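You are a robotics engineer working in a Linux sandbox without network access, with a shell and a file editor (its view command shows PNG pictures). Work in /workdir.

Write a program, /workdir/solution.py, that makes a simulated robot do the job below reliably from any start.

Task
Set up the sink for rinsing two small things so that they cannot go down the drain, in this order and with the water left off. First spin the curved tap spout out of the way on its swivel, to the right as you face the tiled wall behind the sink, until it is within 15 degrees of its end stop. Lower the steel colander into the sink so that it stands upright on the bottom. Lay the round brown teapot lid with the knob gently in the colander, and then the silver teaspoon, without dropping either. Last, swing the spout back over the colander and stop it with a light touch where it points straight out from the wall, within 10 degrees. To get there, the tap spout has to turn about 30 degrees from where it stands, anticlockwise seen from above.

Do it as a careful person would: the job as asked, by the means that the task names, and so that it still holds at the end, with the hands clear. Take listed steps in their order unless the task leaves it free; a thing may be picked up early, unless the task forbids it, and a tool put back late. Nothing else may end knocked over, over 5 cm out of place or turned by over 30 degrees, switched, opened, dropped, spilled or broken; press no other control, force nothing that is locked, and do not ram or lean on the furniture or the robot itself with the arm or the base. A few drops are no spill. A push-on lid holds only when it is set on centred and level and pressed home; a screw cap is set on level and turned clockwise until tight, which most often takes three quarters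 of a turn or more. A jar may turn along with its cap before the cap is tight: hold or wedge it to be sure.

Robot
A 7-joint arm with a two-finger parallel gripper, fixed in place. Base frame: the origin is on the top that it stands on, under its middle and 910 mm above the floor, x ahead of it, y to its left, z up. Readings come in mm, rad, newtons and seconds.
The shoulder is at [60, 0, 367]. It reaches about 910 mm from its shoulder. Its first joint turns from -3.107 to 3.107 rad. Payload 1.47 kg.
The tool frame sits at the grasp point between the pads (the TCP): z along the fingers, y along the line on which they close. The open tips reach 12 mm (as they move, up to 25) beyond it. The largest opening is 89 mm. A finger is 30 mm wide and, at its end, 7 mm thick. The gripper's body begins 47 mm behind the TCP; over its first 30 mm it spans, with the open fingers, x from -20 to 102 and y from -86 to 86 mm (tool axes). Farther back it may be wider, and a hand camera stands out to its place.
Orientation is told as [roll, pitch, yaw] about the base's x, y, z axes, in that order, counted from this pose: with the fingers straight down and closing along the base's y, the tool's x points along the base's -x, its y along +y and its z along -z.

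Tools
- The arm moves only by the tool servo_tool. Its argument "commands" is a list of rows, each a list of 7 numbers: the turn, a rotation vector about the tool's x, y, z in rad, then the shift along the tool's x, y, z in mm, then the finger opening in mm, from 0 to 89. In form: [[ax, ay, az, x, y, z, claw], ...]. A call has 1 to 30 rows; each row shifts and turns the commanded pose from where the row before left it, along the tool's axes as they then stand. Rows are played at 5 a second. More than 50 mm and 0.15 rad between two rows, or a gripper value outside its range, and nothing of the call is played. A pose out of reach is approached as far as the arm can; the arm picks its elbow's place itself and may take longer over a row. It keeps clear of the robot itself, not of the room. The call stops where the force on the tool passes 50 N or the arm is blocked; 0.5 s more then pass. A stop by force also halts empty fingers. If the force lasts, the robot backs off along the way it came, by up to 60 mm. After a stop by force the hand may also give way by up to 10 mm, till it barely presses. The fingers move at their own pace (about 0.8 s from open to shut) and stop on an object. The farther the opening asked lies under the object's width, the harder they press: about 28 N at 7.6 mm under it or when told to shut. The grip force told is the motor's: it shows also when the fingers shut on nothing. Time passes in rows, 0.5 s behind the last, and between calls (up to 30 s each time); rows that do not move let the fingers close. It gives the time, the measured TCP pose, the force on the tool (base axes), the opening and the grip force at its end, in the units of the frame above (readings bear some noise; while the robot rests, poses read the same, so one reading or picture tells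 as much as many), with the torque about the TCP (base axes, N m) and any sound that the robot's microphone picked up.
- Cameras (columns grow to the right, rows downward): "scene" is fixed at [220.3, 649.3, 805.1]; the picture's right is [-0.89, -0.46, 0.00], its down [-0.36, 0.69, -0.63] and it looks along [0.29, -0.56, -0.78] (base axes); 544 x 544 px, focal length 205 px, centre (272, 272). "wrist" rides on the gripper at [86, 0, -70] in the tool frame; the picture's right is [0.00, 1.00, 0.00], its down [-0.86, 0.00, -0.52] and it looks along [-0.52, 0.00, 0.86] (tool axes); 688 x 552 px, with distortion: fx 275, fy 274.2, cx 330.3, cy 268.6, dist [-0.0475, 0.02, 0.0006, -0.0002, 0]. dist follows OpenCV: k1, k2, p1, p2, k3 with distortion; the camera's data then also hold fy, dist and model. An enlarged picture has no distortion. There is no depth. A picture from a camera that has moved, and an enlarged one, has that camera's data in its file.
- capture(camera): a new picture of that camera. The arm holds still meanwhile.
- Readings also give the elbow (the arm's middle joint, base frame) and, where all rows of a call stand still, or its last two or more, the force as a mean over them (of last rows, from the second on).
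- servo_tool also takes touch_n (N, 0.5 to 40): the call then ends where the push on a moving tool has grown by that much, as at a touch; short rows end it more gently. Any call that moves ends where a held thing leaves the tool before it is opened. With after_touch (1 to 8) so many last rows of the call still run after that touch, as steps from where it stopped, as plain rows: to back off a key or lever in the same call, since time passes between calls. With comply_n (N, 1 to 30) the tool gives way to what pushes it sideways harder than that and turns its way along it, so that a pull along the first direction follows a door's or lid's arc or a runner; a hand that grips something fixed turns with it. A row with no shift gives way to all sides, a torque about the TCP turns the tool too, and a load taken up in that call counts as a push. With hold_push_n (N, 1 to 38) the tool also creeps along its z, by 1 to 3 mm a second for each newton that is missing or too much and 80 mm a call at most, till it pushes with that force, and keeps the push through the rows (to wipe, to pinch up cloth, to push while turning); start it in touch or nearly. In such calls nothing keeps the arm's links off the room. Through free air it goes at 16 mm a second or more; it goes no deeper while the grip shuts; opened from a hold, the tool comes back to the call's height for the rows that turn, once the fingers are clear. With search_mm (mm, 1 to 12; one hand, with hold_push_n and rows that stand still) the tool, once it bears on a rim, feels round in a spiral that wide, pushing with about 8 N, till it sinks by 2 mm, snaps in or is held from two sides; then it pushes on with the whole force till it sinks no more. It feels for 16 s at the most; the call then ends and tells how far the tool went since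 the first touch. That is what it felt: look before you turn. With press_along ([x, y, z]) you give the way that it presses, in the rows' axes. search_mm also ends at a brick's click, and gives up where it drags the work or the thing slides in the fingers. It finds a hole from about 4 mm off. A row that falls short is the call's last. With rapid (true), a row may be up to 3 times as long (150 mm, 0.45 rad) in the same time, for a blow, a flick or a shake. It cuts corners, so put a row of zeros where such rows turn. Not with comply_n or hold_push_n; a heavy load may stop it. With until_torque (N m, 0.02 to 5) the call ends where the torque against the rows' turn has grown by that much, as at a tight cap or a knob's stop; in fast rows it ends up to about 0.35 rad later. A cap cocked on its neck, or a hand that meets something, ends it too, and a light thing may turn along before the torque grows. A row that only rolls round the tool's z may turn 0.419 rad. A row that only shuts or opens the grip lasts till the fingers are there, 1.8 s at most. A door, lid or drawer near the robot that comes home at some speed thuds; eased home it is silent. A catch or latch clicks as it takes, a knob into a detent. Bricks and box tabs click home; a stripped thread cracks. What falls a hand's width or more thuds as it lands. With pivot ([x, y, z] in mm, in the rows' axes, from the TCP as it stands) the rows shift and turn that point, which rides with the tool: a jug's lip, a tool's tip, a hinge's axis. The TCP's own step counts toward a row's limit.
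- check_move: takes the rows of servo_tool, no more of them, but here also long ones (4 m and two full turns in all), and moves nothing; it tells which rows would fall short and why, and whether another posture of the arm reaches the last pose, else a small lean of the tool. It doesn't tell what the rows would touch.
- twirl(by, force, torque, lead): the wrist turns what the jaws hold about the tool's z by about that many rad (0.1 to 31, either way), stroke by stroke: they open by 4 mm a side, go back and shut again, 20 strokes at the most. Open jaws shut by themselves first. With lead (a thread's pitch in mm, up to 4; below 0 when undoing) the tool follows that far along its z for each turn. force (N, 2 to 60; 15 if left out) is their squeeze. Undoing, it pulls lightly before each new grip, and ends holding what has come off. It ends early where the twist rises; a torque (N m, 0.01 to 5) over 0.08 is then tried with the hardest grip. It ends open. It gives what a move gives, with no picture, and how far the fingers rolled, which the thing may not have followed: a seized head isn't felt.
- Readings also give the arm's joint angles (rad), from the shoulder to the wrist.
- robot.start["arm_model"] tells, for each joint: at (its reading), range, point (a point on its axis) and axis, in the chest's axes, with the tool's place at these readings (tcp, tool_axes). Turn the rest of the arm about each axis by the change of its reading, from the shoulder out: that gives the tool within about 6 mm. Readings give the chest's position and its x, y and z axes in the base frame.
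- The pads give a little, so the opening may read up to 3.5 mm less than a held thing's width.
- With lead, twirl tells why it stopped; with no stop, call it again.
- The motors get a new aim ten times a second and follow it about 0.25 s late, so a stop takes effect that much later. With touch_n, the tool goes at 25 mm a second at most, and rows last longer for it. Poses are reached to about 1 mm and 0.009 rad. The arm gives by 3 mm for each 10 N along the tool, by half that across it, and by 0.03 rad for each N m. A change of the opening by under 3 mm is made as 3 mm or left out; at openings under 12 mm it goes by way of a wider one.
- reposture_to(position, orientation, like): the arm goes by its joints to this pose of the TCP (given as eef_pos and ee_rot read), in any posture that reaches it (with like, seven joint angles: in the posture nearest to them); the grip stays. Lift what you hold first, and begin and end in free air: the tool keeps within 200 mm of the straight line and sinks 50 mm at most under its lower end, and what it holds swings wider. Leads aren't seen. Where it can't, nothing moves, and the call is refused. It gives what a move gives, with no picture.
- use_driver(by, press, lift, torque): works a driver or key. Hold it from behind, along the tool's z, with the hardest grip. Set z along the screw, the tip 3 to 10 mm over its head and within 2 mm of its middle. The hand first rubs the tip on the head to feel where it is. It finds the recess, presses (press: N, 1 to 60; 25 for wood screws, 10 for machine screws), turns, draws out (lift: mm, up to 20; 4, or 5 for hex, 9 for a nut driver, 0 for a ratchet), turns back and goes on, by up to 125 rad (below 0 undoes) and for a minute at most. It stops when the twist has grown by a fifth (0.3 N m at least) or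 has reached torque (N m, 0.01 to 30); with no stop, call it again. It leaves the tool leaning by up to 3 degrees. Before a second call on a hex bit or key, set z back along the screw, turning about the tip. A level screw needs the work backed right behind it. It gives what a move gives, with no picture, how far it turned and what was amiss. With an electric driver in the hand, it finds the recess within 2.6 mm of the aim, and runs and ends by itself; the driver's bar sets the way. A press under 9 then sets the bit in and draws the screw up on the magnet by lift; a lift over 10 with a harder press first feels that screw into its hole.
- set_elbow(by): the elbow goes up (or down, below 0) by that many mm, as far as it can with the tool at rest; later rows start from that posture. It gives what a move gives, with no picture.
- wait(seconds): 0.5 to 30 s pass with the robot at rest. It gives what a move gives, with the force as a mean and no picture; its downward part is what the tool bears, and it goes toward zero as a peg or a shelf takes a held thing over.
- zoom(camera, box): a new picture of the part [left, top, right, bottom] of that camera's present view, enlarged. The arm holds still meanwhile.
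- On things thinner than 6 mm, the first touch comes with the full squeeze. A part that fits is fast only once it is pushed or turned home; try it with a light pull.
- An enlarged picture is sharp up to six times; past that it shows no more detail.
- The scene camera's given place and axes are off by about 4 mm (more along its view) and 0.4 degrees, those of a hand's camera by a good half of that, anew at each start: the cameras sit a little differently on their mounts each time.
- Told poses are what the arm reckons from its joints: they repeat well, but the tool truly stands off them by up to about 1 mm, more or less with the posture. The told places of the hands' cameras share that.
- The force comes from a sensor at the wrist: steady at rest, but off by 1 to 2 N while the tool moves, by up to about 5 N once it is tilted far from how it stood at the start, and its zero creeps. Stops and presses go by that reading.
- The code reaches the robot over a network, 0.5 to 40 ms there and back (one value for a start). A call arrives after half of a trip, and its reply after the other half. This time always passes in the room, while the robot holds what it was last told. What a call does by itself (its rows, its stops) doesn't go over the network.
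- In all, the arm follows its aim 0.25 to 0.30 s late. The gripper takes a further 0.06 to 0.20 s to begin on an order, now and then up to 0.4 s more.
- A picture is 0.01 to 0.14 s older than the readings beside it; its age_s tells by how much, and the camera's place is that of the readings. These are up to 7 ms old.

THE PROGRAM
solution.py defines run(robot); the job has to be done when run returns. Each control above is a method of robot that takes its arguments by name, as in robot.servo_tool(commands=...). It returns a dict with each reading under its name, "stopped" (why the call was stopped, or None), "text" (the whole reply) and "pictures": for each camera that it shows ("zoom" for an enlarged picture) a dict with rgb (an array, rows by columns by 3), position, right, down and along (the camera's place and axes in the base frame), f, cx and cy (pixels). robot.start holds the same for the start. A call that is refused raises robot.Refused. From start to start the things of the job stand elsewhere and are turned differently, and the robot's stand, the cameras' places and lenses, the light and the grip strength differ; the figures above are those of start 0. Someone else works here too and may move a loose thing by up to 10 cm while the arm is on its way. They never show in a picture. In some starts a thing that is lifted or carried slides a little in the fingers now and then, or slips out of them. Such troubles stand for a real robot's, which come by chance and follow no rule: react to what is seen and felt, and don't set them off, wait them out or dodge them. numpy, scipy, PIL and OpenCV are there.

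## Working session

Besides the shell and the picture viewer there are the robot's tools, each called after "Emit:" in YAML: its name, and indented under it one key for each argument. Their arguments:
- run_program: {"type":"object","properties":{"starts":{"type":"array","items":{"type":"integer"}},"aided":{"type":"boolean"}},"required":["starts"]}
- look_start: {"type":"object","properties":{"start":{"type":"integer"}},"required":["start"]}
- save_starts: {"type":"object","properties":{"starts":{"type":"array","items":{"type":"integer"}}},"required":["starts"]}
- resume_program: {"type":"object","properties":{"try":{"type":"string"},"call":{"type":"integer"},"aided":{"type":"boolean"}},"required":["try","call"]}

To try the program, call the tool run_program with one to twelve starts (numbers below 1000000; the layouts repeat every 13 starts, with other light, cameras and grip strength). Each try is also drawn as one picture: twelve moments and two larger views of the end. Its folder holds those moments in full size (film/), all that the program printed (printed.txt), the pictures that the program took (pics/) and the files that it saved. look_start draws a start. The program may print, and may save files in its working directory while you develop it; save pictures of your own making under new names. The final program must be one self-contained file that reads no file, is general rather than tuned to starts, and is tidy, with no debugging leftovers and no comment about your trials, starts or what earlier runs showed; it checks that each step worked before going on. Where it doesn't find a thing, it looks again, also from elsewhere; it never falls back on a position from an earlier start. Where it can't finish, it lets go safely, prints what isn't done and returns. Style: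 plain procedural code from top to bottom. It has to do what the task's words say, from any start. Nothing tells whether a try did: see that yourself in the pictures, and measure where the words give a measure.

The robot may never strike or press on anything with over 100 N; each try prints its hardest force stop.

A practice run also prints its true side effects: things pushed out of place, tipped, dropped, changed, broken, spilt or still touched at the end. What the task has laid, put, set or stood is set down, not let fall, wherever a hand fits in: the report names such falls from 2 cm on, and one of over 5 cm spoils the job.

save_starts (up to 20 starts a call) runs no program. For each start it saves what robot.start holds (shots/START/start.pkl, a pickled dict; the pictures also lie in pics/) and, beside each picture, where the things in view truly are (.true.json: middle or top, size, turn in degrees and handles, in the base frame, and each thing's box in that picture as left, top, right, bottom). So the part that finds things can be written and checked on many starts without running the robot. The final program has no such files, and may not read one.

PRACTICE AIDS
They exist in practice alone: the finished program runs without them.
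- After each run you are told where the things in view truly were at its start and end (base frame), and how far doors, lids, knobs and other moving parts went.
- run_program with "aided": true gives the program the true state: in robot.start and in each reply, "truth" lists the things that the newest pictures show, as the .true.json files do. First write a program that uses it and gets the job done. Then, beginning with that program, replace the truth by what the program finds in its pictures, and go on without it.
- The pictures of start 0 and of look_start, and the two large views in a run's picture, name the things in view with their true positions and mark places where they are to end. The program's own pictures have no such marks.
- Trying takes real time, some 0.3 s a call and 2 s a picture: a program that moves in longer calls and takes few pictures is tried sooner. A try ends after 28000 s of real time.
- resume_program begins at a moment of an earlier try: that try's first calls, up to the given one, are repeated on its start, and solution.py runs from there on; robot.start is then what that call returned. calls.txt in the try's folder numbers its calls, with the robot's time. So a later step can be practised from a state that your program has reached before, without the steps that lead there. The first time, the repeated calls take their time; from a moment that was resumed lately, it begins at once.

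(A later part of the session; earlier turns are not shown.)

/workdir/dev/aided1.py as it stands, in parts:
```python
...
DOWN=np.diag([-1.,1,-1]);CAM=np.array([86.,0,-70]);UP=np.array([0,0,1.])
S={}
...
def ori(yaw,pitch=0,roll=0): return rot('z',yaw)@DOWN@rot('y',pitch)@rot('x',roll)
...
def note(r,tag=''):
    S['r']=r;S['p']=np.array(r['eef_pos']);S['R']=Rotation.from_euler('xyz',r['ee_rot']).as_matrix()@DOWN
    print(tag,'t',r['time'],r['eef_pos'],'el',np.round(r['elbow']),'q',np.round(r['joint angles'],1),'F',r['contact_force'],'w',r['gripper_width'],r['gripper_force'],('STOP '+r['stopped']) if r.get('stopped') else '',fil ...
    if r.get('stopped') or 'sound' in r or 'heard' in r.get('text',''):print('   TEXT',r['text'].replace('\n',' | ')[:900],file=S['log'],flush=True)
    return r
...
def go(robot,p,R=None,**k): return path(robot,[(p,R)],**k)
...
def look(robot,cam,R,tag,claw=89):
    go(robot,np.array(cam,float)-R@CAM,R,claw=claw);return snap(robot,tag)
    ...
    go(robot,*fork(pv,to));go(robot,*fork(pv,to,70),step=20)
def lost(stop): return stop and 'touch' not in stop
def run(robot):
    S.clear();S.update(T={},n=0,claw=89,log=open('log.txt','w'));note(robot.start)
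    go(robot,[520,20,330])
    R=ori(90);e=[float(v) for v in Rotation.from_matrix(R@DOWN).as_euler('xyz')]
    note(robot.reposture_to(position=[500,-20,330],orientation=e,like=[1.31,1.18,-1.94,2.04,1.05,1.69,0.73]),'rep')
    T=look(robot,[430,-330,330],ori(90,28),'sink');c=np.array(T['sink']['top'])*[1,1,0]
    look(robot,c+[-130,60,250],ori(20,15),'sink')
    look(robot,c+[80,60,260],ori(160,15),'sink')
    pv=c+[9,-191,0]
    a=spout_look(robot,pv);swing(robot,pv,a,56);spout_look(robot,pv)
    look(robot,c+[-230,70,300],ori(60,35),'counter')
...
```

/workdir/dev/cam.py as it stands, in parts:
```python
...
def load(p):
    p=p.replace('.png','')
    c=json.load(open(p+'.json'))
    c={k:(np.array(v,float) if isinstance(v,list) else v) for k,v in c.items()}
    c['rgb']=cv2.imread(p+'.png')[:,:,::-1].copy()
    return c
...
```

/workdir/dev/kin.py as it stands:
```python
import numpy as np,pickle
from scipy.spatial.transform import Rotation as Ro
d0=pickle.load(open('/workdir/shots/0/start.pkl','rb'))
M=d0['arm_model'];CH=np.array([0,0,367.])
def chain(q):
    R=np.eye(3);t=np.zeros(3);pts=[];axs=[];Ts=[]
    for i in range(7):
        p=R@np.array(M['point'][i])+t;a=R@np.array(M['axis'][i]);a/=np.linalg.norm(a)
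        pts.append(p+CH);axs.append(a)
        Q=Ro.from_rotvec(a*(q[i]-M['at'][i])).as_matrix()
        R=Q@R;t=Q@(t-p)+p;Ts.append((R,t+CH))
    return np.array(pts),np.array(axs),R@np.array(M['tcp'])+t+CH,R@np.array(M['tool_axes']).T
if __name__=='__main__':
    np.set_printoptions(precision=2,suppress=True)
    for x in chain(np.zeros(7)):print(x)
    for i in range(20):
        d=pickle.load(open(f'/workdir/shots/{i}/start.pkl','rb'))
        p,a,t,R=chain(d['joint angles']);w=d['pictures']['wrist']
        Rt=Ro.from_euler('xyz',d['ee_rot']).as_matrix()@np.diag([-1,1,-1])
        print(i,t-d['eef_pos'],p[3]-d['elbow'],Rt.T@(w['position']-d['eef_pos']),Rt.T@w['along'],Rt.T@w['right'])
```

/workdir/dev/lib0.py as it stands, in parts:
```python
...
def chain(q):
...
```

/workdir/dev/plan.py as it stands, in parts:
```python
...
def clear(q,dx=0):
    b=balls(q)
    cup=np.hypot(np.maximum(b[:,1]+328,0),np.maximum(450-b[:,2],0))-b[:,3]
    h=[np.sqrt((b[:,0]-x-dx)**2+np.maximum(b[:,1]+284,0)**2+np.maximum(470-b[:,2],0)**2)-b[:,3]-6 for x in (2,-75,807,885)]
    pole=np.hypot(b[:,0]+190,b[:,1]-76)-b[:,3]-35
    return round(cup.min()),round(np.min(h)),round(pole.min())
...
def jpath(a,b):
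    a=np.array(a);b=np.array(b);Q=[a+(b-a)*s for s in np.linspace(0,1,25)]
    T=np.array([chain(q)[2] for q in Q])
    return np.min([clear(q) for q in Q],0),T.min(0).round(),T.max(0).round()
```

Emit:
run_program:
  starts: [0,7]
  aided: true

```text
start 0: the program crashed; ended at 5 s after 4 calls; force stops 0; side effects: crockery door1 is still touched; picture: runs/011_start0/film.png
truly, at the start (base frame, mm): tap spout middle [464.0, -558.0, 161.0], turned to 25.0 degrees (shut 8.0, open 60.0); colander middle [20.0, -360.0, 63.0], turned -180.0 degrees; sink top [473.0, -405.0, -138.0], turned -180.0 degrees; teapot lid middle [225.0, -430.0, 20.0], turned -180.0 degrees; teaspoon middle [223.0, -259.0, 7.0], turned -99.0 degrees
truly, at the end (base frame, mm): colander middle [20.0, -360.0, 63.0], turned -180.0 degrees; teapot lid middle [225.0, -430.0, 20.0], turned -180.0 degrees; teaspoon middle [223.0, -259.0, 7.0], turned -99.0 degrees
truly, parts that move: tap spout turns from 8 (shut) to 60 (open) degrees: 25 at the start, 25 to 25 on the way, 25 at the end
Traceback (most recent call last):
  File "solution.py", line 57, in run
    T=look(robot,[430,-330,330],ori(90,28),'sink');c=np.array(T['sink']['top'])*[1,1,0]
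  File "solution.py", line 40, in look
    go(robot,np.array(cam,float)-R@CAM,R,claw=claw);return snap(robot,tag)
                                                           ~~~~^^^^^^^^^^^
  File "solution.py", line 36, in snap
    pickle.dump(dict(pic=r['pictures']['wrist'],truth=T,all=dict(S['T']),p=S['p'],R=S['R'],w=r['gripper_width']),open(f"v{S['n']:02d}_{tag}.pkl",'wb'))
                                                                                             ~^^^^^^^^^^^^^^^^^
KeyError: 'gripper_width'

start 7: the program crashed; ended at 9 s after 4 calls; force stops 0; side effects: none; picture: runs/011_start7/film.png
truly, at the start (base frame, mm): tap spout middle [464.0, -558.0, 161.0], turned to 25.0 degrees (shut 8.0, open 60.0); colander middle [20.0, -360.0, 63.0], turned 180.0 degrees; sink top [473.0, -405.0, -138.0], turned 180.0 degrees; teapot lid middle [225.0, -430.0, 20.0], turned 180.0 degrees; teaspoon middle [229.0, -232.0, 7.0], turned 83.0 degrees
truly, at the end (base frame, mm): tap spout middle [464.0, -558.0, 161.0], turned to 25.0 degrees (shut 8.0, open 60.0); colander middle [20.0, -360.0, 63.0], turned 180.0 degrees; sink top [473.0, -405.0, -138.0], turned 180.0 degrees; teapot lid middle [225.0, -430.0, 20.0], turned 180.0 degrees; teaspoon middle [229.0, -232.0, 7.0], turned 83.0 degrees; cold tap handle middle [423.0, -597.0, 56.0], turned to -0.0 degrees (shut 0.0, open 75.0); small pump spray middle [331.0, -594.0, 52.0], turned 180.0 degrees; hot tap handle middle [540.0, -596.0, 56.0], turned to 0.0 degrees (shut 0.0, open 75.0); red moose mug middle [313.0, -591.0, 35.0], turned 180.0 degrees; cutlery cup middle [705.0, -515.0, 89.0], turned 180.0 degrees; dish rack middle [802.0, -383.0, 49.0], turned 180.0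 degrees; soap dispenser middle [192.0, -588.0, 62.0], turned 180.0 degrees
truly, parts that move: tap spout turns from 8 (shut) to 60 (open) degrees: 25 at the start, 25 to 25 on the way, 25 at the end; cold tap handle turns from 0 (shut) to 75 (open) degrees: -0 at the start, -0 to -0 on the way, -0 at the end; hot tap handle turns from 0 (shut) to 75 (open) degrees: 0 at the start, 0 to 0 on the way, 0 at the end
Traceback (most recent call last):
  File "solution.py", line 57, in run
    T=look(robot,[430,-330,330],ori(90,28),'sink');c=np.array(T['sink']['top'])*[1,1,0]
  File "solution.py", line 40, in look
    go(robot,np.array(cam,float)-R@CAM,R,claw=claw);return snap(robot,tag)
                                                           ~~~~^^^^^^^^^^^
  File "solution.py", line 36, in snap
    pickle.dump(dict(pic=r['pictures']['wrist'],truth=T,all=dict(S['T']),p=S['p'],R=S['R'],w=r['gripper_width']),open(f"v{S['n']:02d}_{tag}.pkl",'wb'))
                                                                                             ~^^^^^^^^^^^^^^^^^
KeyError: 'gripper_width'
```

```bash
cd /workdir; cat runs/011_start0/log.txt runs/011_start7/log.txt; ls runs/011_start0 runs/011_start0/film
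```

```text
 t 0.0 [549.7, 6.5, 278.2] el [ 181. -207.  543.] q [-1.3  0.9  1.6  2.  -1.   1.4 -2.5] F [0.0, 0.0, 0.0] w 88.9 0.0 
go [520.  20. 330.] t 1.0 [519.1, 19.7, 329.9] el [ 156. -204.  561.] q [-1.4  0.9  1.8  2.  -0.9  1.5 -2.4] F [-0.1, 0.1, 0.0] w 88.9 0.1 
rep t 3.8 [344.2, -97.0, 305.6] el [ 121. -109.  637.] q [-1.4  0.3  0.8  2.   0.2  1.8 -1. ] F [-0.4, -0.1, -0.4] w 88.9 0.0 STOP the arm was blocked (forearm on something outside); the commanded pose is now the measured one
   TEXT time: 3.8 | eef_pos: [344.2, -97.0, 305.6] | ee_rot: [-0.968, -0.103, -2.602] | contact_force: [-0.4, -0.1, -0.4] | wrist_torque: [0.05, 0.01, -0.05] | gripper_width: 88.9 | gripper_force: 0.0 | joint angles: [-1.377, 0.293, 0.845, 2.005, 0.204, 1.819, -0.979] | elbow: [121.1, -109.0, 636.8] | the forearm leant on something, up to 42 N | chest position: [-0.1, -0.1, 367.1] | chest axes: [[1.0, -0.0001, -0.0001], [0.0001, 1.0, -0.0001], [0.0001, 0.0001, 1.0]] | hardest press of base, trunk or arm so far: 32 N | stops so far: 1 | stopped: the arm was blocked (forearm on something outside); the commanded pose is now the measured one
go [ 430. -287.  228.] t 4.7 [346.5, -99.6, 304.8] el [ 119. -104.  640.] q [-1.4  0.3  0.8  2.   0.2  1.8 -1. ] F [-0.3, -0.3, -0.1] w 88.9 0.0 STOP stopped in row 2: the arm was blocked; the commanded pose is now the measured one
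   TEXT time: 4.7 | eef_pos: [346.5, -99.6, 304.8] | ee_rot: [-0.943, -0.12, -2.645] | contact_force: [-0.3, -0.3, -0.1] | wrist_torque: [0.02, 0.01, -0.04] | gripper_width: 88.9 | gripper_force: 0.0 | joint angles: [-1.382, 0.272, 0.836, 2.014, 0.216, 1.798, -0.955] | elbow: [119.1, -104.0, 639.9] | joints allow a turn about the tool's z of: [4.014, -3.491] | the forearm leant on something, up to 17 N | chest position: [-0.1, -0.1, 367.1] | chest axes: [[1.0, 0.0, 0.0], [0.0, 1.0, 0.0], [0.0, 0.0, 1.0]] | hardest press of base, trunk or arm so far: 32 N | stops so far: 2 | stopped in row 2: the arm was blocked; the commanded pose is now the measured one
 t 0.0 [452.6, -99.1, 358.9] el [140. 191. 581.] q [-1.7 -0.8  1.1  2.1  0.7  1.5  2.3] F [0.0, 0.0, 0.0] w 88.9 0.0 
go [520.  20. 330.] t 1.4 [519.6, 20.6, 330.3] el [140. 213. 559.] q [-1.7 -0.9  1.3  2.   0.9  1.5  2.5] F [-0.2, -0.1, 0.0] w 88.9 0.0 
rep t 5.8 [499.9, -20.0, 329.9] el [169. 239. 507.] q [ 1.3  1.1 -1.9  2.1  1.   1.7  0.7] F [0.2, 0.0, 0.0] w 88.9 0.0 
go [ 430. -287.  228.] t 8.7 [429.3, -286.2, 227.9] el [260. 211. 431.] q [ 1.   1.4 -1.6  2.3  1.2  1.   0.3] F [-0.2, 0.3, 0.3] w 88.9 0.2 
runs/011_start0:
calls.txt
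film
film.png
log.txt
pics
printed.txt
solution.py

runs/011_start0/film:
00_0s.png
01_0s.png
02_0s.png
03_0s.png
04_0s.png
05_0s.png
06_5s.png
07_5s.png
08_5s.png
09_5s.png
10_5s.png
11_5s.png
```

View /workdir/runs/011_start0/film.png

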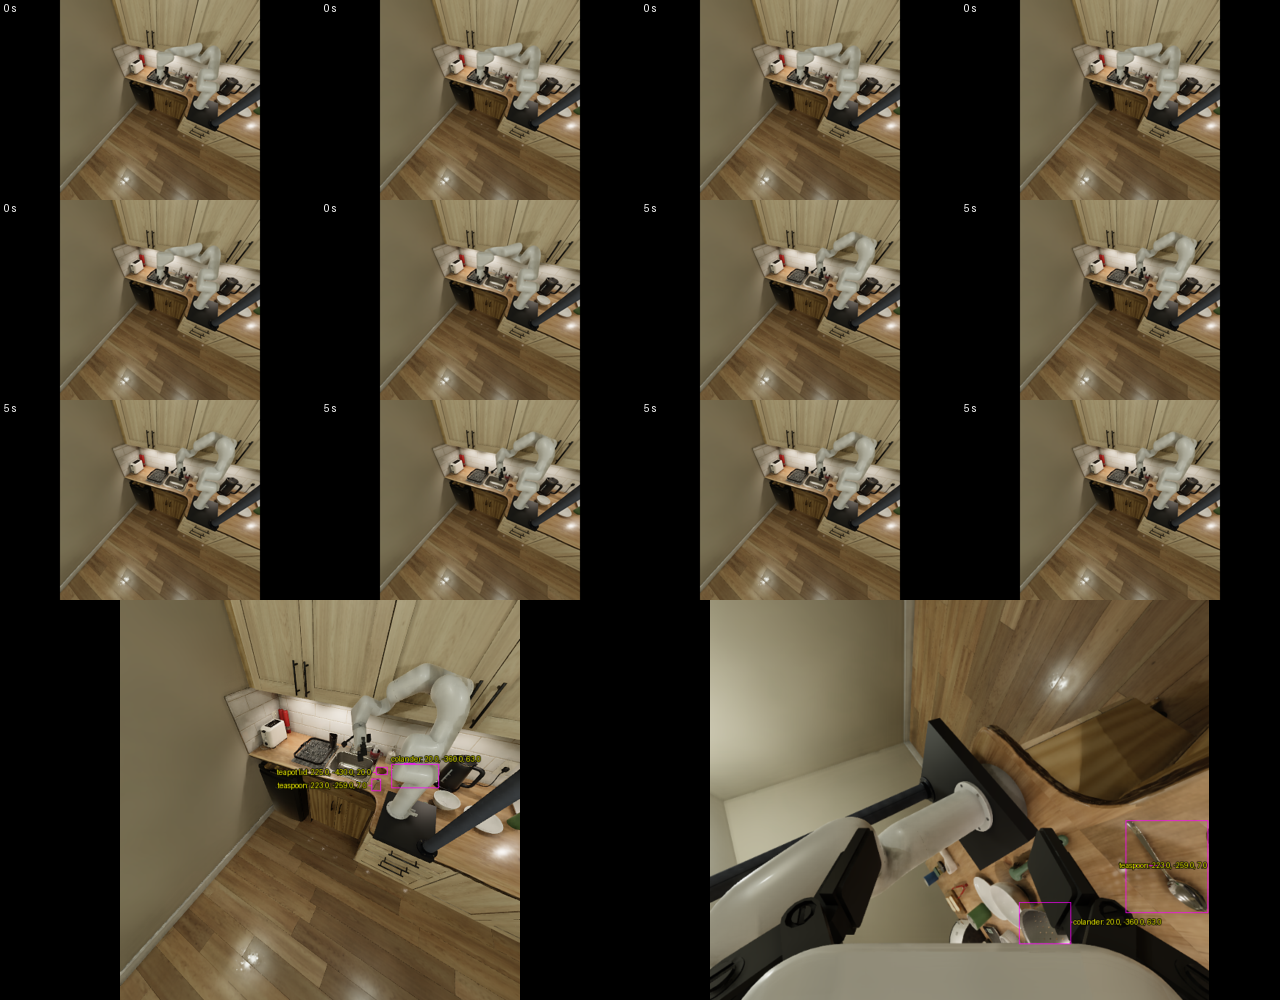

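```bash
cd /workdir/dev; cat > t1.py <<'E'
from plan import *
C=np.array([1.31,1.18,-1.94,2.04,1.05,1.69,.73])
for i in range(20):
    d=pickle.load(open(f'/workdir/shots/{i}/start.pkl','rb'));q=np.array(d['joint angles']);q0=q.copy()
    p0=np.array(d['eef_pos'])
    A=np.array([q[0],0,-q[0],1.95,0,1.2,q[6]]);B=np.array([1.6,0,-1.6,1.95,0,1.2,1.57])
    print(i,q0,clear(q0),*jpath(q,A),'|',*jpath(A,B))
print(*jpath(B,C),chain(B)[2:],chain(C)[2:])
E
python3 t1.py
```

```text
0 [-1.26  0.94  1.64  1.97 -0.96  1.39 -2.46] (46, 114, 151) [ 46 114 151] [521.  -1. 278.] [549.   6. 358.] | [218 213 151] [533.  -0. 358.] [533.   0. 358.]
1 [-0.61  0.69  0.92  1.48 -0.56  1.24 -2.77] (165, 204, 151) [165 204 151] [533.   0. 278.] [665.  27. 358.] | [218 213 151] [533.  -0. 358.] [533.   0. 358.]
2 [-0.6  -0.08  0.09  1.8   0.01  1.41  2.63] (45, 204, 151) [ 45 204 151] [ 460. -219.  358.] [533.  -0. 440.] | [218 213 151] [533.  -0. 358.] [533.  -0. 358.]
3 [-1.18 -0.64  0.09  2.64  0.06  1.14  2.02] (24, 78, 99) [24 78 99] [ 198. -254.  313.] [533.  -0. 358.] | [218 213 151] [533.  -0. 358.] [533.  -0. 358.]
4 [-1.15 -0.64  0.09  2.65  0.07  1.14  2.05] (29, 84, 95) [29 84 95] [ 206. -248.  313.] [533.  -0. 358.] | [218 213 151] [533.  -0. 358.] [533.  -0. 358.]
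5 [-0.95 -0.45  0.1   2.45  0.04  1.14  2.26] (23, 144, 98) [ 23 144  98] [ 288. -254.  333.] [533.  -0. 358.] | [218 213 151] [533.  -0. 358.] [533.  -0. 358.]
6 [-0.88 -0.51  0.1   2.37  0.05  1.28  2.33] (48, 159, 82) [ 48 159  82] [ 298. -228.  356.] [533.  -0. 376.] | [218 213 151] [533.  -0. 358.] [533.  -0. 358.]
7 [-1.74 -0.83  1.12  2.14  0.73  1.47  2.27] (177, 227, 151) [177 213 151] [452. -99. 322.] [533.  -0. 359.] | [218 213 151] [533.  -0. 358.] [533.  -0. 358.]
8 [-0.65  0.7   0.93  1.48 -0.57  1.25 -2.79] (159, 202, 151) [159 202 151] [533.   0. 278.] [664.  13. 358.] | [218 213 151] [533.  -0. 358.] [533.   0. 358.]
9 [-0.61  0.69  0.92  1.49 -0.56  1.24 -2.77] (166, 205, 151) [166 205 151] [533.   0. 279.] [664.  30. 358.] | [218 213 151] [533.  -0. 358.] [533.   0. 358.]
10 [-1.12 -0.65  0.1   2.65  0.07  1.14  2.08] (35, 92, 91) [35 92 91] [ 212. -242.  313.] [533.  -0. 358.] | [218 213 151] [533.  -0. 358.] [533.  -0. 358.]
11 [-0.65  0.7   0.93  1.48 -0.57  1.25 -2.79] (158, 202, 151) [158 202 151] [533.   0. 278.] [665.  12. 358.] | [218 213 151] [533.  -0. 358.] [533.   0. 358.]
12 [-1.23 -0.66  0.1   2.49  0.06  1.31  1.97] (17, 71, 106) [ 17  71 106] [ 189. -261.  344.] [533.  -0. 370.] | [218 213 151] [533.  -0. 358.] [533.  -0. 358.]
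13 [-1.85 -0.82  1.12  2.13  0.72  1.48  2.17] (135, 227, 151) [135 213 151] [ 441. -141.  315.] [533.  -0. 363.] | [218 213 151] [533.  -0. 358.] [533.  -0. 358.]
14 [-0.93 -0.56  0.22  2.49  0.12  1.2   2.36] (80, 178, 83) [ 80 178  83] [ 308. -197.  343.] [533.  -0. 358.] | [218 213 151] [533.  -0. 358.] [533.  -0. 358.]
15 [-0.86 -0.46  0.13  2.29  0.06  1.32  2.38] (53, 181, 90) [ 53 181  90] [ 322. -223.  358.] [533.  -0. 394.] | [218 213 151] [533.  -0. 358.] [533.  -0. 358.]
16 [-1.04 -0.7   0.1   2.46  0.07  1.38  2.16] (55, 112, 78) [ 55 112  78] [ 232. -221.  354.] [533.  -0. 389.] | [218 213 151] [533.  -0. 358.] [533.  -0. 358.]
17 [-1.26  0.63  1.49  2.   -0.69  1.18 -2.62] (102, 128, 151) [102 128 151] [532.  -4. 278.] [549.  11. 358.] | [218 213 151] [533.  -0. 358.] [533.   0. 358.]
18 [ 1.87 -0.68 -1.63  2.   -0.74  1.21 -2.6 ] (90, 123, 151) [ 90 123 151] [531.  -5. 278.] [550.   7. 358.] | [218 213 151] [533.  -0. 358.] [533.   0. 358.]
19 [-1.77 -0.88  1.14  2.15  0.78  1.5   2.24] (176, 227, 151) [176 213 151] [ 452. -100.  316.] [533.  -0. 358.] | [218 213 151] [533.  -0. 358.] [533.  -0. 358.]
[196 213 151] [483. -25. 331.] [533.  -0. 358.] (array([533.32,  -0.1 , 357.79]), array([[ 0.  , -1.  , -0.01],
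       [-1.  , -0.  ,  0.  ],
       [-0.  ,  0.01, -1.  ]])) (array([500.96, -19.93, 330.88]), array([[ 0.  , -1.  ,  0.  ],
       [-1.  , -0.  , -0.01],
       [ 0.01, -0.  , -1.  ]]))
```

```bash
cd /workdir; python3 - <<'E'
s=open('dev/aided1.py').read()
s=s.replace("w=r['gripper_width']),open","w=S['r']['gripper_width']),open")
a=s.index("    go(robot,[520,20,330])");b=s.index("    T=look(robot,[430,-330,330],ori(90,28),'sink')")
s=s[:a]+"""    q=np.array(robot.start['joint angles'])
    for goal in([q[0],0,-q[0],1.95,0,1.2,q[6]],[1.6,0,-1.6,1.95,0,1.2,1.57],[1.31,1.18,-1.94,2.04,1.05,1.69,.73]):
        for q in np.linspace(q,goal,2+int(np.abs(goal-q).max()/1.3))[1:]:
            p,R=fk(robot.start['arm_model'],q,robot.start['chest position'])
            if note(robot.reposture_to(position=p.tolist(),orientation=Rotation.from_matrix(R@DOWN).as_euler('xyz').tolist(),like=q.tolist()),'rep')['stopped']:return
"""+s[b:]
s=s.replace("def lost(","""def fk(M,q,chest):
    p,R=np.array(M['tcp']),np.array(M['tool_axes']).T
    for i in range(6,-1,-1):
        Q=Rotation.from_rotvec(np.array(M['axis'][i])*(q[i]-M['at'][i])).as_matrix()
        p,R=Q@(p-M['point'][i])+M['point'][i],Q@R
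    return p+chest,R
def lost(""")
open('dev/aided1.py','w').write(s)
E
cp dev/aided1.py solution.py
```

```text
(no output)
```

Emit:
run_program:
  starts: [0,7]
  aided: true

```text
start 0: the program ran to its end; ended at 82 s after 65 calls; force stops 1, the hardest at 50 N; side effects: plate was pushed out of place; bowl was pushed out of place; teapot lid is still touched; colander is still touched; picture: runs/012_start0/film.png
truly, at the start (base frame, mm): tap spout middle [464.0, -558.0, 161.0], turned to 25.0 degrees (shut 8.0, open 60.0); colander middle [20.0, -360.0, 63.0], turned -180.0 degrees; sink top [473.0, -405.0, -138.0], turned -180.0 degrees; teapot lid middle [225.0, -430.0, 20.0], turned -180.0 degrees; teaspoon middle [223.0, -259.0, 7.0], turned -99.0 degrees
truly, at the end (base frame, mm): tap spout middle [447.0, -573.0, 161.0], turned to 56.1 degrees (shut 8.0, open 60.0); colander middle [-180.0, -263.0, 78.0], turned -166.0 degrees; teaspoon middle [223.0, -259.0, 7.0], turned -99.0 degrees; dish brush middle [-15.0, -179.0, 20.0], turned 180.0 degrees; top drawer middle [-132.0, -210.0, -137.0], slid to 0.0 (shut 0.0, open 595.0); kettle middle [-262.0, -494.0, 114.0], turned 155.0 degrees; cereal bowl middle [-340.0, -258.0, 34.0], turned -171.0 degrees; kettle lid middle [-237.0, -507.0, 215.0], turned to -0.0 degrees (shut 0.0, open 82.0); soap dispenser middle [192.0, -588.0, 62.0], turned -180.0 degrees; second drawer middle [-132.0, -210.0, -280.0], slid to 0.0 (shut 0.0, open 595.0); red moose mug middle [313.0, -591.0, 35.0], turned -180.0 degrees; small pump spray middle [331.0, -594.0, 52.0], turned 180.0 degrees
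truly, parts that move: tap spout turns from 8 (shut) to 60 (open) degrees: 25 at the start, 25 to 56.1 on the way, 56.1 at the end; cold tap handle turns from 0 (shut) to 75 (open) degrees: -0 at the start, -0 to -0 on the way, -0 at the end; hot tap handle turns from 0 (shut) to 75 (open) degrees: 0 at the start, 0 to 0 on the way, 0 at the end; soap pump slides from 0 (shut) to 14 (open) mm: -0 at the start, -0 to -0 on the way, -0 at the end; kettle lid turns from 0 (shut) to 82 (open) degrees: -0 at the start, -0 to -0 on the way, -0 at the end; kettle switch turns from 0 (shut) to 14 (open) degrees: 0 at the start, 0 to 0 on the way, 0 at the end; top drawer slides from 0 (shut) to 595 (open) mm: 0 at the start, 0 to 0 on the way, 0 at the end; second drawer slides from 0 (shut) to 595 (open) mm: 0 at the start, 0 to 0 on the way, 0 at the end

start 7: the program ran to its end; ended at 133 s after 108 calls; force stops 0; side effects: none; picture: runs/012_start7/film.png
truly, at the start (base frame, mm): tap spout middle [464.0, -558.0, 161.0], turned to 25.0 degrees (shut 8.0, open 60.0); colander middle [20.0, -360.0, 63.0], turned 180.0 degrees; sink top [473.0, -405.0, -138.0], turned 180.0 degrees; teapot lid middle [225.0, -430.0, 20.0], turned 180.0 degrees; teaspoon middle [229.0, -232.0, 7.0], turned 83.0 degrees
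truly, at the end (base frame, mm): tap spout middle [447.0, -573.0, 161.0], turned to 56.2 degrees (shut 8.0, open 60.0); colander middle [470.0, -406.0, -75.0], turned 180.0 degrees; sink top [473.0, -405.0, -138.0], turned 180.0 degrees; teapot lid middle [491.0, -406.0, -96.0], turned 180.0 degrees; teaspoon middle [439.0, -421.0, -93.0], turned 90.0 degrees; cold tap handle middle [423.0, -597.0, 56.0], turned to -0.0 degrees (shut 0.0, open 75.0); small pump spray middle [331.0, -594.0, 52.0], turned 180.0 degrees; hot tap handle middle [540.0, -596.0, 56.0], turned to 0.0 degrees (shut 0.0, open 75.0); red moose mug middle [313.0, -591.0, 35.0], turned 180.0 degrees; soap pump middle [192.0, -571.0, 146.0], slid to -0.0 (shut 0.0, open 14.0); cutlery cup middle [705.0, -515.0, 89.0], turned 180.0 degrees; soap dispenser middle [192.0, -588.0, 62.0], turned 180.0 degrees; dish rack middle [802.0, -383.0, 49.0], turned 180.0 degrees
truly, parts that move: tap spout turns from 8 (shut) to 60 (open) degrees: 25 at the start, 25 to 56.2 on the way, 56.2 at the end; cold tap handle turns from 0 (shut) to 75 (open) degrees: -0 at the start, -0 to -0 on the way, -0 at the end; hot tap handle turns from 0 (shut) to 75 (open) degrees: 0 at the start, 0 to 0 on the way, 0 at the end; soap pump slides from 0 (shut) to 14 (open) mm: -0 at the start, -0 to -0 on the way, -0 at the end; kettle lid turns from 0 (shut) to 82 (open) degrees: -0 at the start, -0 to -0 on the way, -0 at the end; kettle switch turns from 0 (shut) to 14 (open) degrees: 0 at the start, 0 to 0 on the way, 0 at the end; top drawer slides from 0 (shut) to 595 (open) mm: 0 at the start, 0 to 0 on the way, 0 at the end
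```

```bash
cd /workdir; cut -c1-200 runs/012_start0/log.txt | sed -n '8,200p' | grep -v TEXT
```

```text
go [ 430. -287.  228.] t 16.8 [429.9, -287.5, 227.2] el [262. 209. 431.] q [ 1.   1.4 -1.6  2.3  1.3  1.   0.3] F [0.0, -0.1, 0.2] w 88.9 0.0 
  SNAP 1 sink tap spou[464.0, -558.0, 161.0] 25.0/ colander[20.0, -360.0, 63.0] -180.0/0 teapot l[225.0, -430.0, 20.0] -180.0/0 teaspoon[223.0, -259.0, 7.0] -99.0/0
go [ 404. -323.  160.] t 19.4 [404.6, -322.5, 160.0] el [334. 105. 418.] q [ 0.5  1.4 -1.5  2.   1.2  1.4  1.4] F [-0.1, -0.2, -0.3] w 88.9 0.1 
  SNAP 2 sink tap spou[464.0, -558.0, 161.0] 25.0/ colander[20.0, -360.0, 63.0] -180.0/0 teapot l[225.0, -430.0, 20.0] -180.0/0 teaspoon[223.0, -259.0, 7.0] -99.0/0
go [ 492. -323.  170.] t 23.8 [492.6, -322.8, 170.0] el [311.  92. 498.] q [ 0.5  1.1 -1.4  2.1  1.5  1.1 -1.2] F [0.0, 0.0, 0.2] w 88.9 0.0 
  SNAP 3 sink tap spou[464.0, -558.0, 161.0] 25.0/ colander[20.0, -360.0, 63.0] -180.0/0 teapot l[225.0, -430.0, 20.0] -180.0/0 teaspoon[223.0, -259.0, 7.0] -99.0/0
go [ 460. -370.  190.] t 26.2 [459.6, -369.9, 189.4] el [301. 169. 411.] q [ 0.8  1.4 -1.3  2.2  1.6  0.5 -0.1] F [-0.1, -0.3, -0.3] w 88.9 0.1 
  SNAP 4 spout tap spou[464.0, -558.0, 161.0] 25.0/ colander[20.0, -360.0, 63.0] -180.0/0 teapot l[225.0, -430.0, 20.0] -180.0/0 teaspoon[223.0, -259.0, 7.0] -99.0/0
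go [ 366. -410.  179.] t 27.6 [365.8, -409.8, 179.9] el [319. 145. 382.] q [ 0.7  1.5 -1.4  2.5  2.5  0.9 -1.2] F [0.0, 0.1, -0.6] w 88.9 0.0 
  SNAP 5 spoutb tap spou[464.0, -558.0, 161.0] 25.0/ colander[20.0, -360.0, 63.0] -180.0/0 teapot l[225.0, -430.0, 20.0] -180.0/0 teaspoon[223.0, -259.0, 7.0] -99.0/0
go [ 412. -457.  224.] t 29.2 [411.5, -457.2, 223.7] el [336. 109. 395.] q [ 0.6  1.5 -1.5  2.3  2.2  0.8 -1. ] F [0.0, 0.1, -0.4] w 36.5 0.1 
  SNAP 6 prefork tap spou[464.0, -558.0, 161.0] 25.0/ colander[20.0, -360.0, 63.0] -180.0/0 teapot l[225.0, -430.0, 20.0] -180.0/0 teaspoon[223.0, -259.0, 7.0] -99.0/0
go [ 439. -504.  179.] t 32.6 [439.0, -503.4, 179.0] el [352.  60. 364.] q [ 0.4  1.6 -1.4  2.1  2.3  0.8 -1. ] F [0.0, 0.0, 0.1] w 36.5 0.0 
go [ 393. -546.  179.] t 35.7 [393.7, -546.3, 179.4] el [356. -29. 370.] q [ 0.1  1.5 -1.5  2.1  2.5  1.3 -1.5] F [0.3, 0.8, 0.0] w 36.5 0.6 
  SNAP 7 forked tap spou[447.0, -572.0, 161.0] 56.0/ colander[20.0, -360.0, 63.0] -180.0/0 teapot l[225.0, -430.0, 20.0] -180.0/0 teaspoon[223.0, -259.0, 7.0] -99.0/0
go [ 397. -539.  179.] t 36.5 [397.0, -538.6, 178.3] el [357. -13. 370.] q [ 0.1  1.5 -1.5  2.1  2.5  1.3 -1.5] F [0.0, 0.0, -0.2] w 36.5 0.2 
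go [ 356. -505.  224.] t 37.9 [356.5, -504.6, 224.1] el [356.  13. 393.] q [ 0.2  1.5 -1.6  2.3  2.4  1.4 -1.5] F [-0.4, -0.1, -0.4] w 36.5 0.1 
go [ 460. -370.  190.] t 39.8 [459.9, -369.9, 188.9] el [299. 177. 375.] q [ 0.8  1.5 -1.4  2.2  1.7  0.6 -0.1] F [0.2, 0.6, -0.4] w 88.9 0.1 
  SNAP 8 spout tap spou[447.0, -573.0, 161.0] 56.1/ colander[20.0, -360.0, 63.0] -180.0/0 teapot l[225.0, -430.0, 20.0] -180.0/0 teaspoon[223.0, -259.0, 7.0] -99.0/0
go [ 366. -410.  179.] t 41.2 [366.2, -410.1, 179.7] el [316. 151. 350.] q [ 0.7  1.6 -1.4  2.5  2.5  1.  -1.1] F [0.1, 0.3, -0.3] w 88.9 0.0 
  SNAP 9 spoutb tap spou[447.0, -573.0, 161.0] 56.1/ colander[20.0, -360.0, 63.0] -180.0/0 teapot l[225.0, -430.0, 20.0] -180.0/0 teaspoon[223.0, -259.0, 7.0] -99.0/0
go [ 258. -309.  193.] t 43.6 [256.8, -309.2, 194.1] el [253. 218. 429.] q [ 1.   1.3 -1.5  2.7  1.1  0.8  0.6] F [-0.4, 0.0, 0.0] w 88.9 0.1 
  SNAP 10 counter tap spou[447.0, -573.0, 161.0] 56.1/ colander[20.0, -360.0, 63.0] -180.0/0 teapot l[225.0, -430.0, 20.0] -180.0/0 teaspoon[223.0, -259.0, 7.0] -99.0/0
go [ 124. -314.  213.] t 45.0 [125.2, -313.6, 212.9] el [272. 199. 431.] q [ 0.9  1.4 -1.6  2.8  1.1  0.8  0.6] F [-0.4, 0.0, -0.2] w 88.9 0.0 
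  SNAP 11 colander tap spou[447.0, -573.0, 161.0] 56.1/ colander[20.0, -360.0, 63.0] -180.0/0 teapot l[225.0, -430.0, 20.0] -180.0/0 teaspoon[223.0, -259.0, 7.0] -99.0/0
go [ 114. -266.  178.] t 48.2 [114.3, -264.9, 178.0] el [212. 176. 553.] q [ 1.1  0.9 -1.9  3.   0.9  0.7 -0.9] F [-0.5, 0.2, 0.0] w 39.5 0.0 
  SNAP 12 colhover tap spou[447.0, -573.0, 161.0] 56.1/ colander[-15.0, -302.0, 63.0] 178.0/0 teapot l[225.0, -430.0, 20.0] -180.0/0 teaspoon[223.0, -259.0, 7.0] -99.0/0
go [ 124. -314.  213.] t 51.4 [125.0, -314.4, 213.4] el [274. 196. 433.] q [ 0.9  1.4 -1.6  2.8  1.1  0.8  0.6] F [-0.5, -0.1, 0.3] w 88.9 0.0 
  SNAP 13 colander tap spou[447.0, -573.0, 161.0] 56.1/ colander[-15.0, -302.0, 63.0] 178.0/0 teapot l[225.0, -430.0, 20.0] -180.0/0 teaspoon[223.0, -259.0, 7.0] -99.0/0
go [  82. -211.  178.] t 54.1 [98.5, -249.7, 191.5] el [129. 205. 571.] q [ 1.4  0.9 -2.2  3.2  0.5  0.6 -0. ] F [-0.1, 0.0, -0.3] w 39.9 0.2 
  SNAP 14 colhover tap spou[447.0, -573.0, 161.0] 56.1/ colander[-15.0, -302.0, 63.0] 178.0/0 teapot l[225.0, -430.0, 20.0] -180.0/0 teaspoon[223.0, -259.0, 7.0] -99.0/0
go [  66. -226.  117.] t 54.9 [98.0, -249.8, 191.0] el [129. 205. 572.] q [ 1.4  0.9 -2.2  3.2  0.5  0.6 -0. ] F [0.1, -0.1, 0.0] w 39.9 0.0 
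grip t 56.0 [98.0, -249.7, 191.0] el [129. 204. 572.] q [ 1.4  0.9 -2.2  3.2  0.5  0.6 -0. ] F [0.2, -0.2, -0.1] w 0.0 22.5 
  SNAP 15 colgrip tap spou[447.0, -573.0, 161.0] 56.1/ colander[-15.0, -302.0, 63.0] 178.0/0 teapot l[225.0, -430.0, 20.0] -180.0/0 teaspoon[223.0, -259.0, 7.0] -99.0/0
grip t 57.4 [98.0, -249.7, 190.9] el [129. 204. 572.] q [ 1.4  0.9 -2.2  3.2  0.5  0.6 -0. ] F [0.2, -0.2, -0.1] w 39.9 0.1 
go [  82. -211.  178.] t 58.2 [98.0, -249.7, 190.9] el [129. 204. 572.] q [ 1.4  0.9 -2.2  3.2  0.5  0.6 -0. ] F [0.2, -0.2, 0.0] w 39.9 0.1 
go [ 124. -314.  213.] t 60.4 [124.7, -314.2, 213.5] el [231. 171. 540.] q [ 1.   1.  -1.8  2.9  0.7  0.6  0.9] F [-0.2, 0.0, -0.1] w 88.9 0.0 
  SNAP 16 colander tap spou[447.0, -573.0, 161.0] 56.1/ colander[-15.0, -302.0, 63.0] 178.0/0 teapot l[225.0, -430.0, 20.0] -180.0/0 teaspoon[223.0, -259.0, 7.0] -99.0/0
go [  82. -211.  178.] t 62.6 [98.4, -250.9, 191.3] el [131. 205. 570.] q [ 1.4  0.9 -2.2  3.2  0.5  0.6  0. ] F [-0.2, -0.4, 0.1] w 39.9 0.0 
  SNAP 17 colhover tap spou[447.0, -573.0, 161.0] 56.1/ colander[-15.0, -302.0, 63.0] 178.0/0 teapot l[225.0, -430.0, 20.0] -180.0/0 teaspoon[223.0, -259.0, 7.0] -99.0/0
go [  66. -226.  117.] t 63.4 [98.7, -251.0, 191.3] el [132. 205. 570.] q [ 1.4  0.9 -2.2  3.2  0.5  0.6  0. ] F [-0.1, -0.2, 0.1] w 39.9 0.1 
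grip t 64.8 [98.6, -251.0, 191.3] el [132. 205. 571.] q [ 1.4  0.9 -2.2  3.2  0.5  0.6  0. ] F [-0.1, -0.2, 0.1] w 0.0 22.2 
  SNAP 18 colgrip tap spou[447.0, -573.0, 161.0] 56.1/ colander[-15.0, -302.0, 63.0] 178.0/0 teapot l[225.0, -430.0, 20.0] -180.0/0 teaspoon[223.0, -259.0, 7.0] -99.0/0
grip t 66.2 [98.6, -251.0, 191.2] el [132. 205. 571.] q [ 1.4  0.9 -2.2  3.2  0.5  0.6  0. ] F [-0.2, -0.2, 0.2] w 39.9 0.0 
go [  82. -211.  178.] t 66.9 [98.6, -251.0, 191.2] el [132. 205. 571.] q [ 1.4  0.9 -2.2  3.2  0.5  0.6  0. ] F [-0.1, -0.4, 0.1] w 39.9 0.1 
go [ 473. -347.  120.] t 69.5 [472.9, -345.8, 119.0] el [292.  40. 549.] q [ 0.3  0.8 -0.9  2.2  0.6  0.3  0.6] F [0.1, 0.0, 0.1] w 88.5 0.0 
  SNAP 19 insink tap spou[447.0, -573.0, 161.0] 56.1/ colander[-15.0, -302.0, 63.0] 178.0/0 teapot l[225.0, -430.0, 20.0] -180.0/0 teaspoon[223.0, -259.0, 7.0] -99.0/0
go [ 291. -347.  143.] t 71.5 [290.0, -346.8, 142.4] el [274.  70. 562.] q [ 0.5  0.8 -1.3  2.4  0.7  0.6  1.1] F [-0.6, 0.0, 0.1] w 88.5 0.0 
  SNAP 20 lid tap spou[447.0, -573.0, 161.0] 56.1/ colander[-15.0, -302.0, 63.0] 178.0/0 teapot l[225.0, -430.0, 20.0] -180.0/0 teaspoon[223.0, -259.0, 7.0] -99.0/0
go [ 225. -430.  100.] t 73.5 [225.6, -430.6, 100.1] el [277. -77. 555.] q [-0.1  0.8 -1.1  2.2  1.   0.8  1.2] F [-0.6, 0.0, -0.1] w 43.7 0.0 
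  SNAP 21 lidhover tap spou[447.0, -573.0, 161.0] 56.1/ colander[-15.0, -302.0, 63.0] 178.0/0 teapot l[225.0, -430.0, 20.0] -180.0/0 teaspoon[223.0, -259.0, 7.0] -99.0/0
go [ 225. -430.   62.] t 74.3 [225.2, -429.8, 62.3] el [289. -92. 534.] q [-0.2  0.9 -1.   2.2  1.1  0.8  1.2] F [0.1, 0.2, 0.1] w 43.7 0.1 
go [ 225. -430.   48.] t 75.9 [225.1, -430.2, 47.8] el [292. -99. 526.] q [-0.2  0.9 -0.9  2.2  1.2  0.7  1.2] F [-0.5, 0.1, 0.0] w 43.7 0.1 
grip t 77.5 [225.3, -430.2, 48.4] el [291. -98. 526.] q [-0.2  0.9 -0.9  2.2  1.2  0.7  1.2] F [-0.1, 0.0, 1.7] w 19.8 27.7 
  SNAP 22 lidgrip tap spou[447.0, -573.0, 161.0] 56.1/ colander[-15.0, -302.0, 63.0] 178.0/0 teapot l[225.0, -430.0, 20.0] 180.0/0 teaspoon[223.0, -259.0, 7.0] -99.0/0
go [ 225. -430.   78.] t 78.7 [224.7, -429.5, 76.7] el [284. -86. 543.] q [-0.2  0.8 -1.   2.2  1.1  0.8  1.2] F [-0.2, -0.1, -0.3] w 19.8 27.2 
  SNAP 23 lidheld tap spou[447.0, -573.0, 161.0] 56.1/ colander[-15.0, -302.0, 63.0] 178.0/0 teapot l[225.0, -429.0, 49.0] 180.0/0 teaspoon[223.0, -259.0, 7.0] -99.0/0
go [  11. -302.  -45.] t 82.0 [-9.3, -301.6, 48.8] el [ 218. -137.  579.] q [-0.5  0.7 -1.   2.6  1.4  0.6  0.4] F [0.8, -0.2, 2.2] w 19.8 28.0 STOP stopped in row 15: the force on the tool passed its
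  SNAP 24 lost tap spou[447.0, -573.0, 161.0] 56.1/ colander[-180.0, -263.0, 78.0] -166.0/17 teapot l[-10.0, -301.0, 21.0] 179.0/1 teaspoon[223.0, -259.0, 7.0] -99.0/0
```

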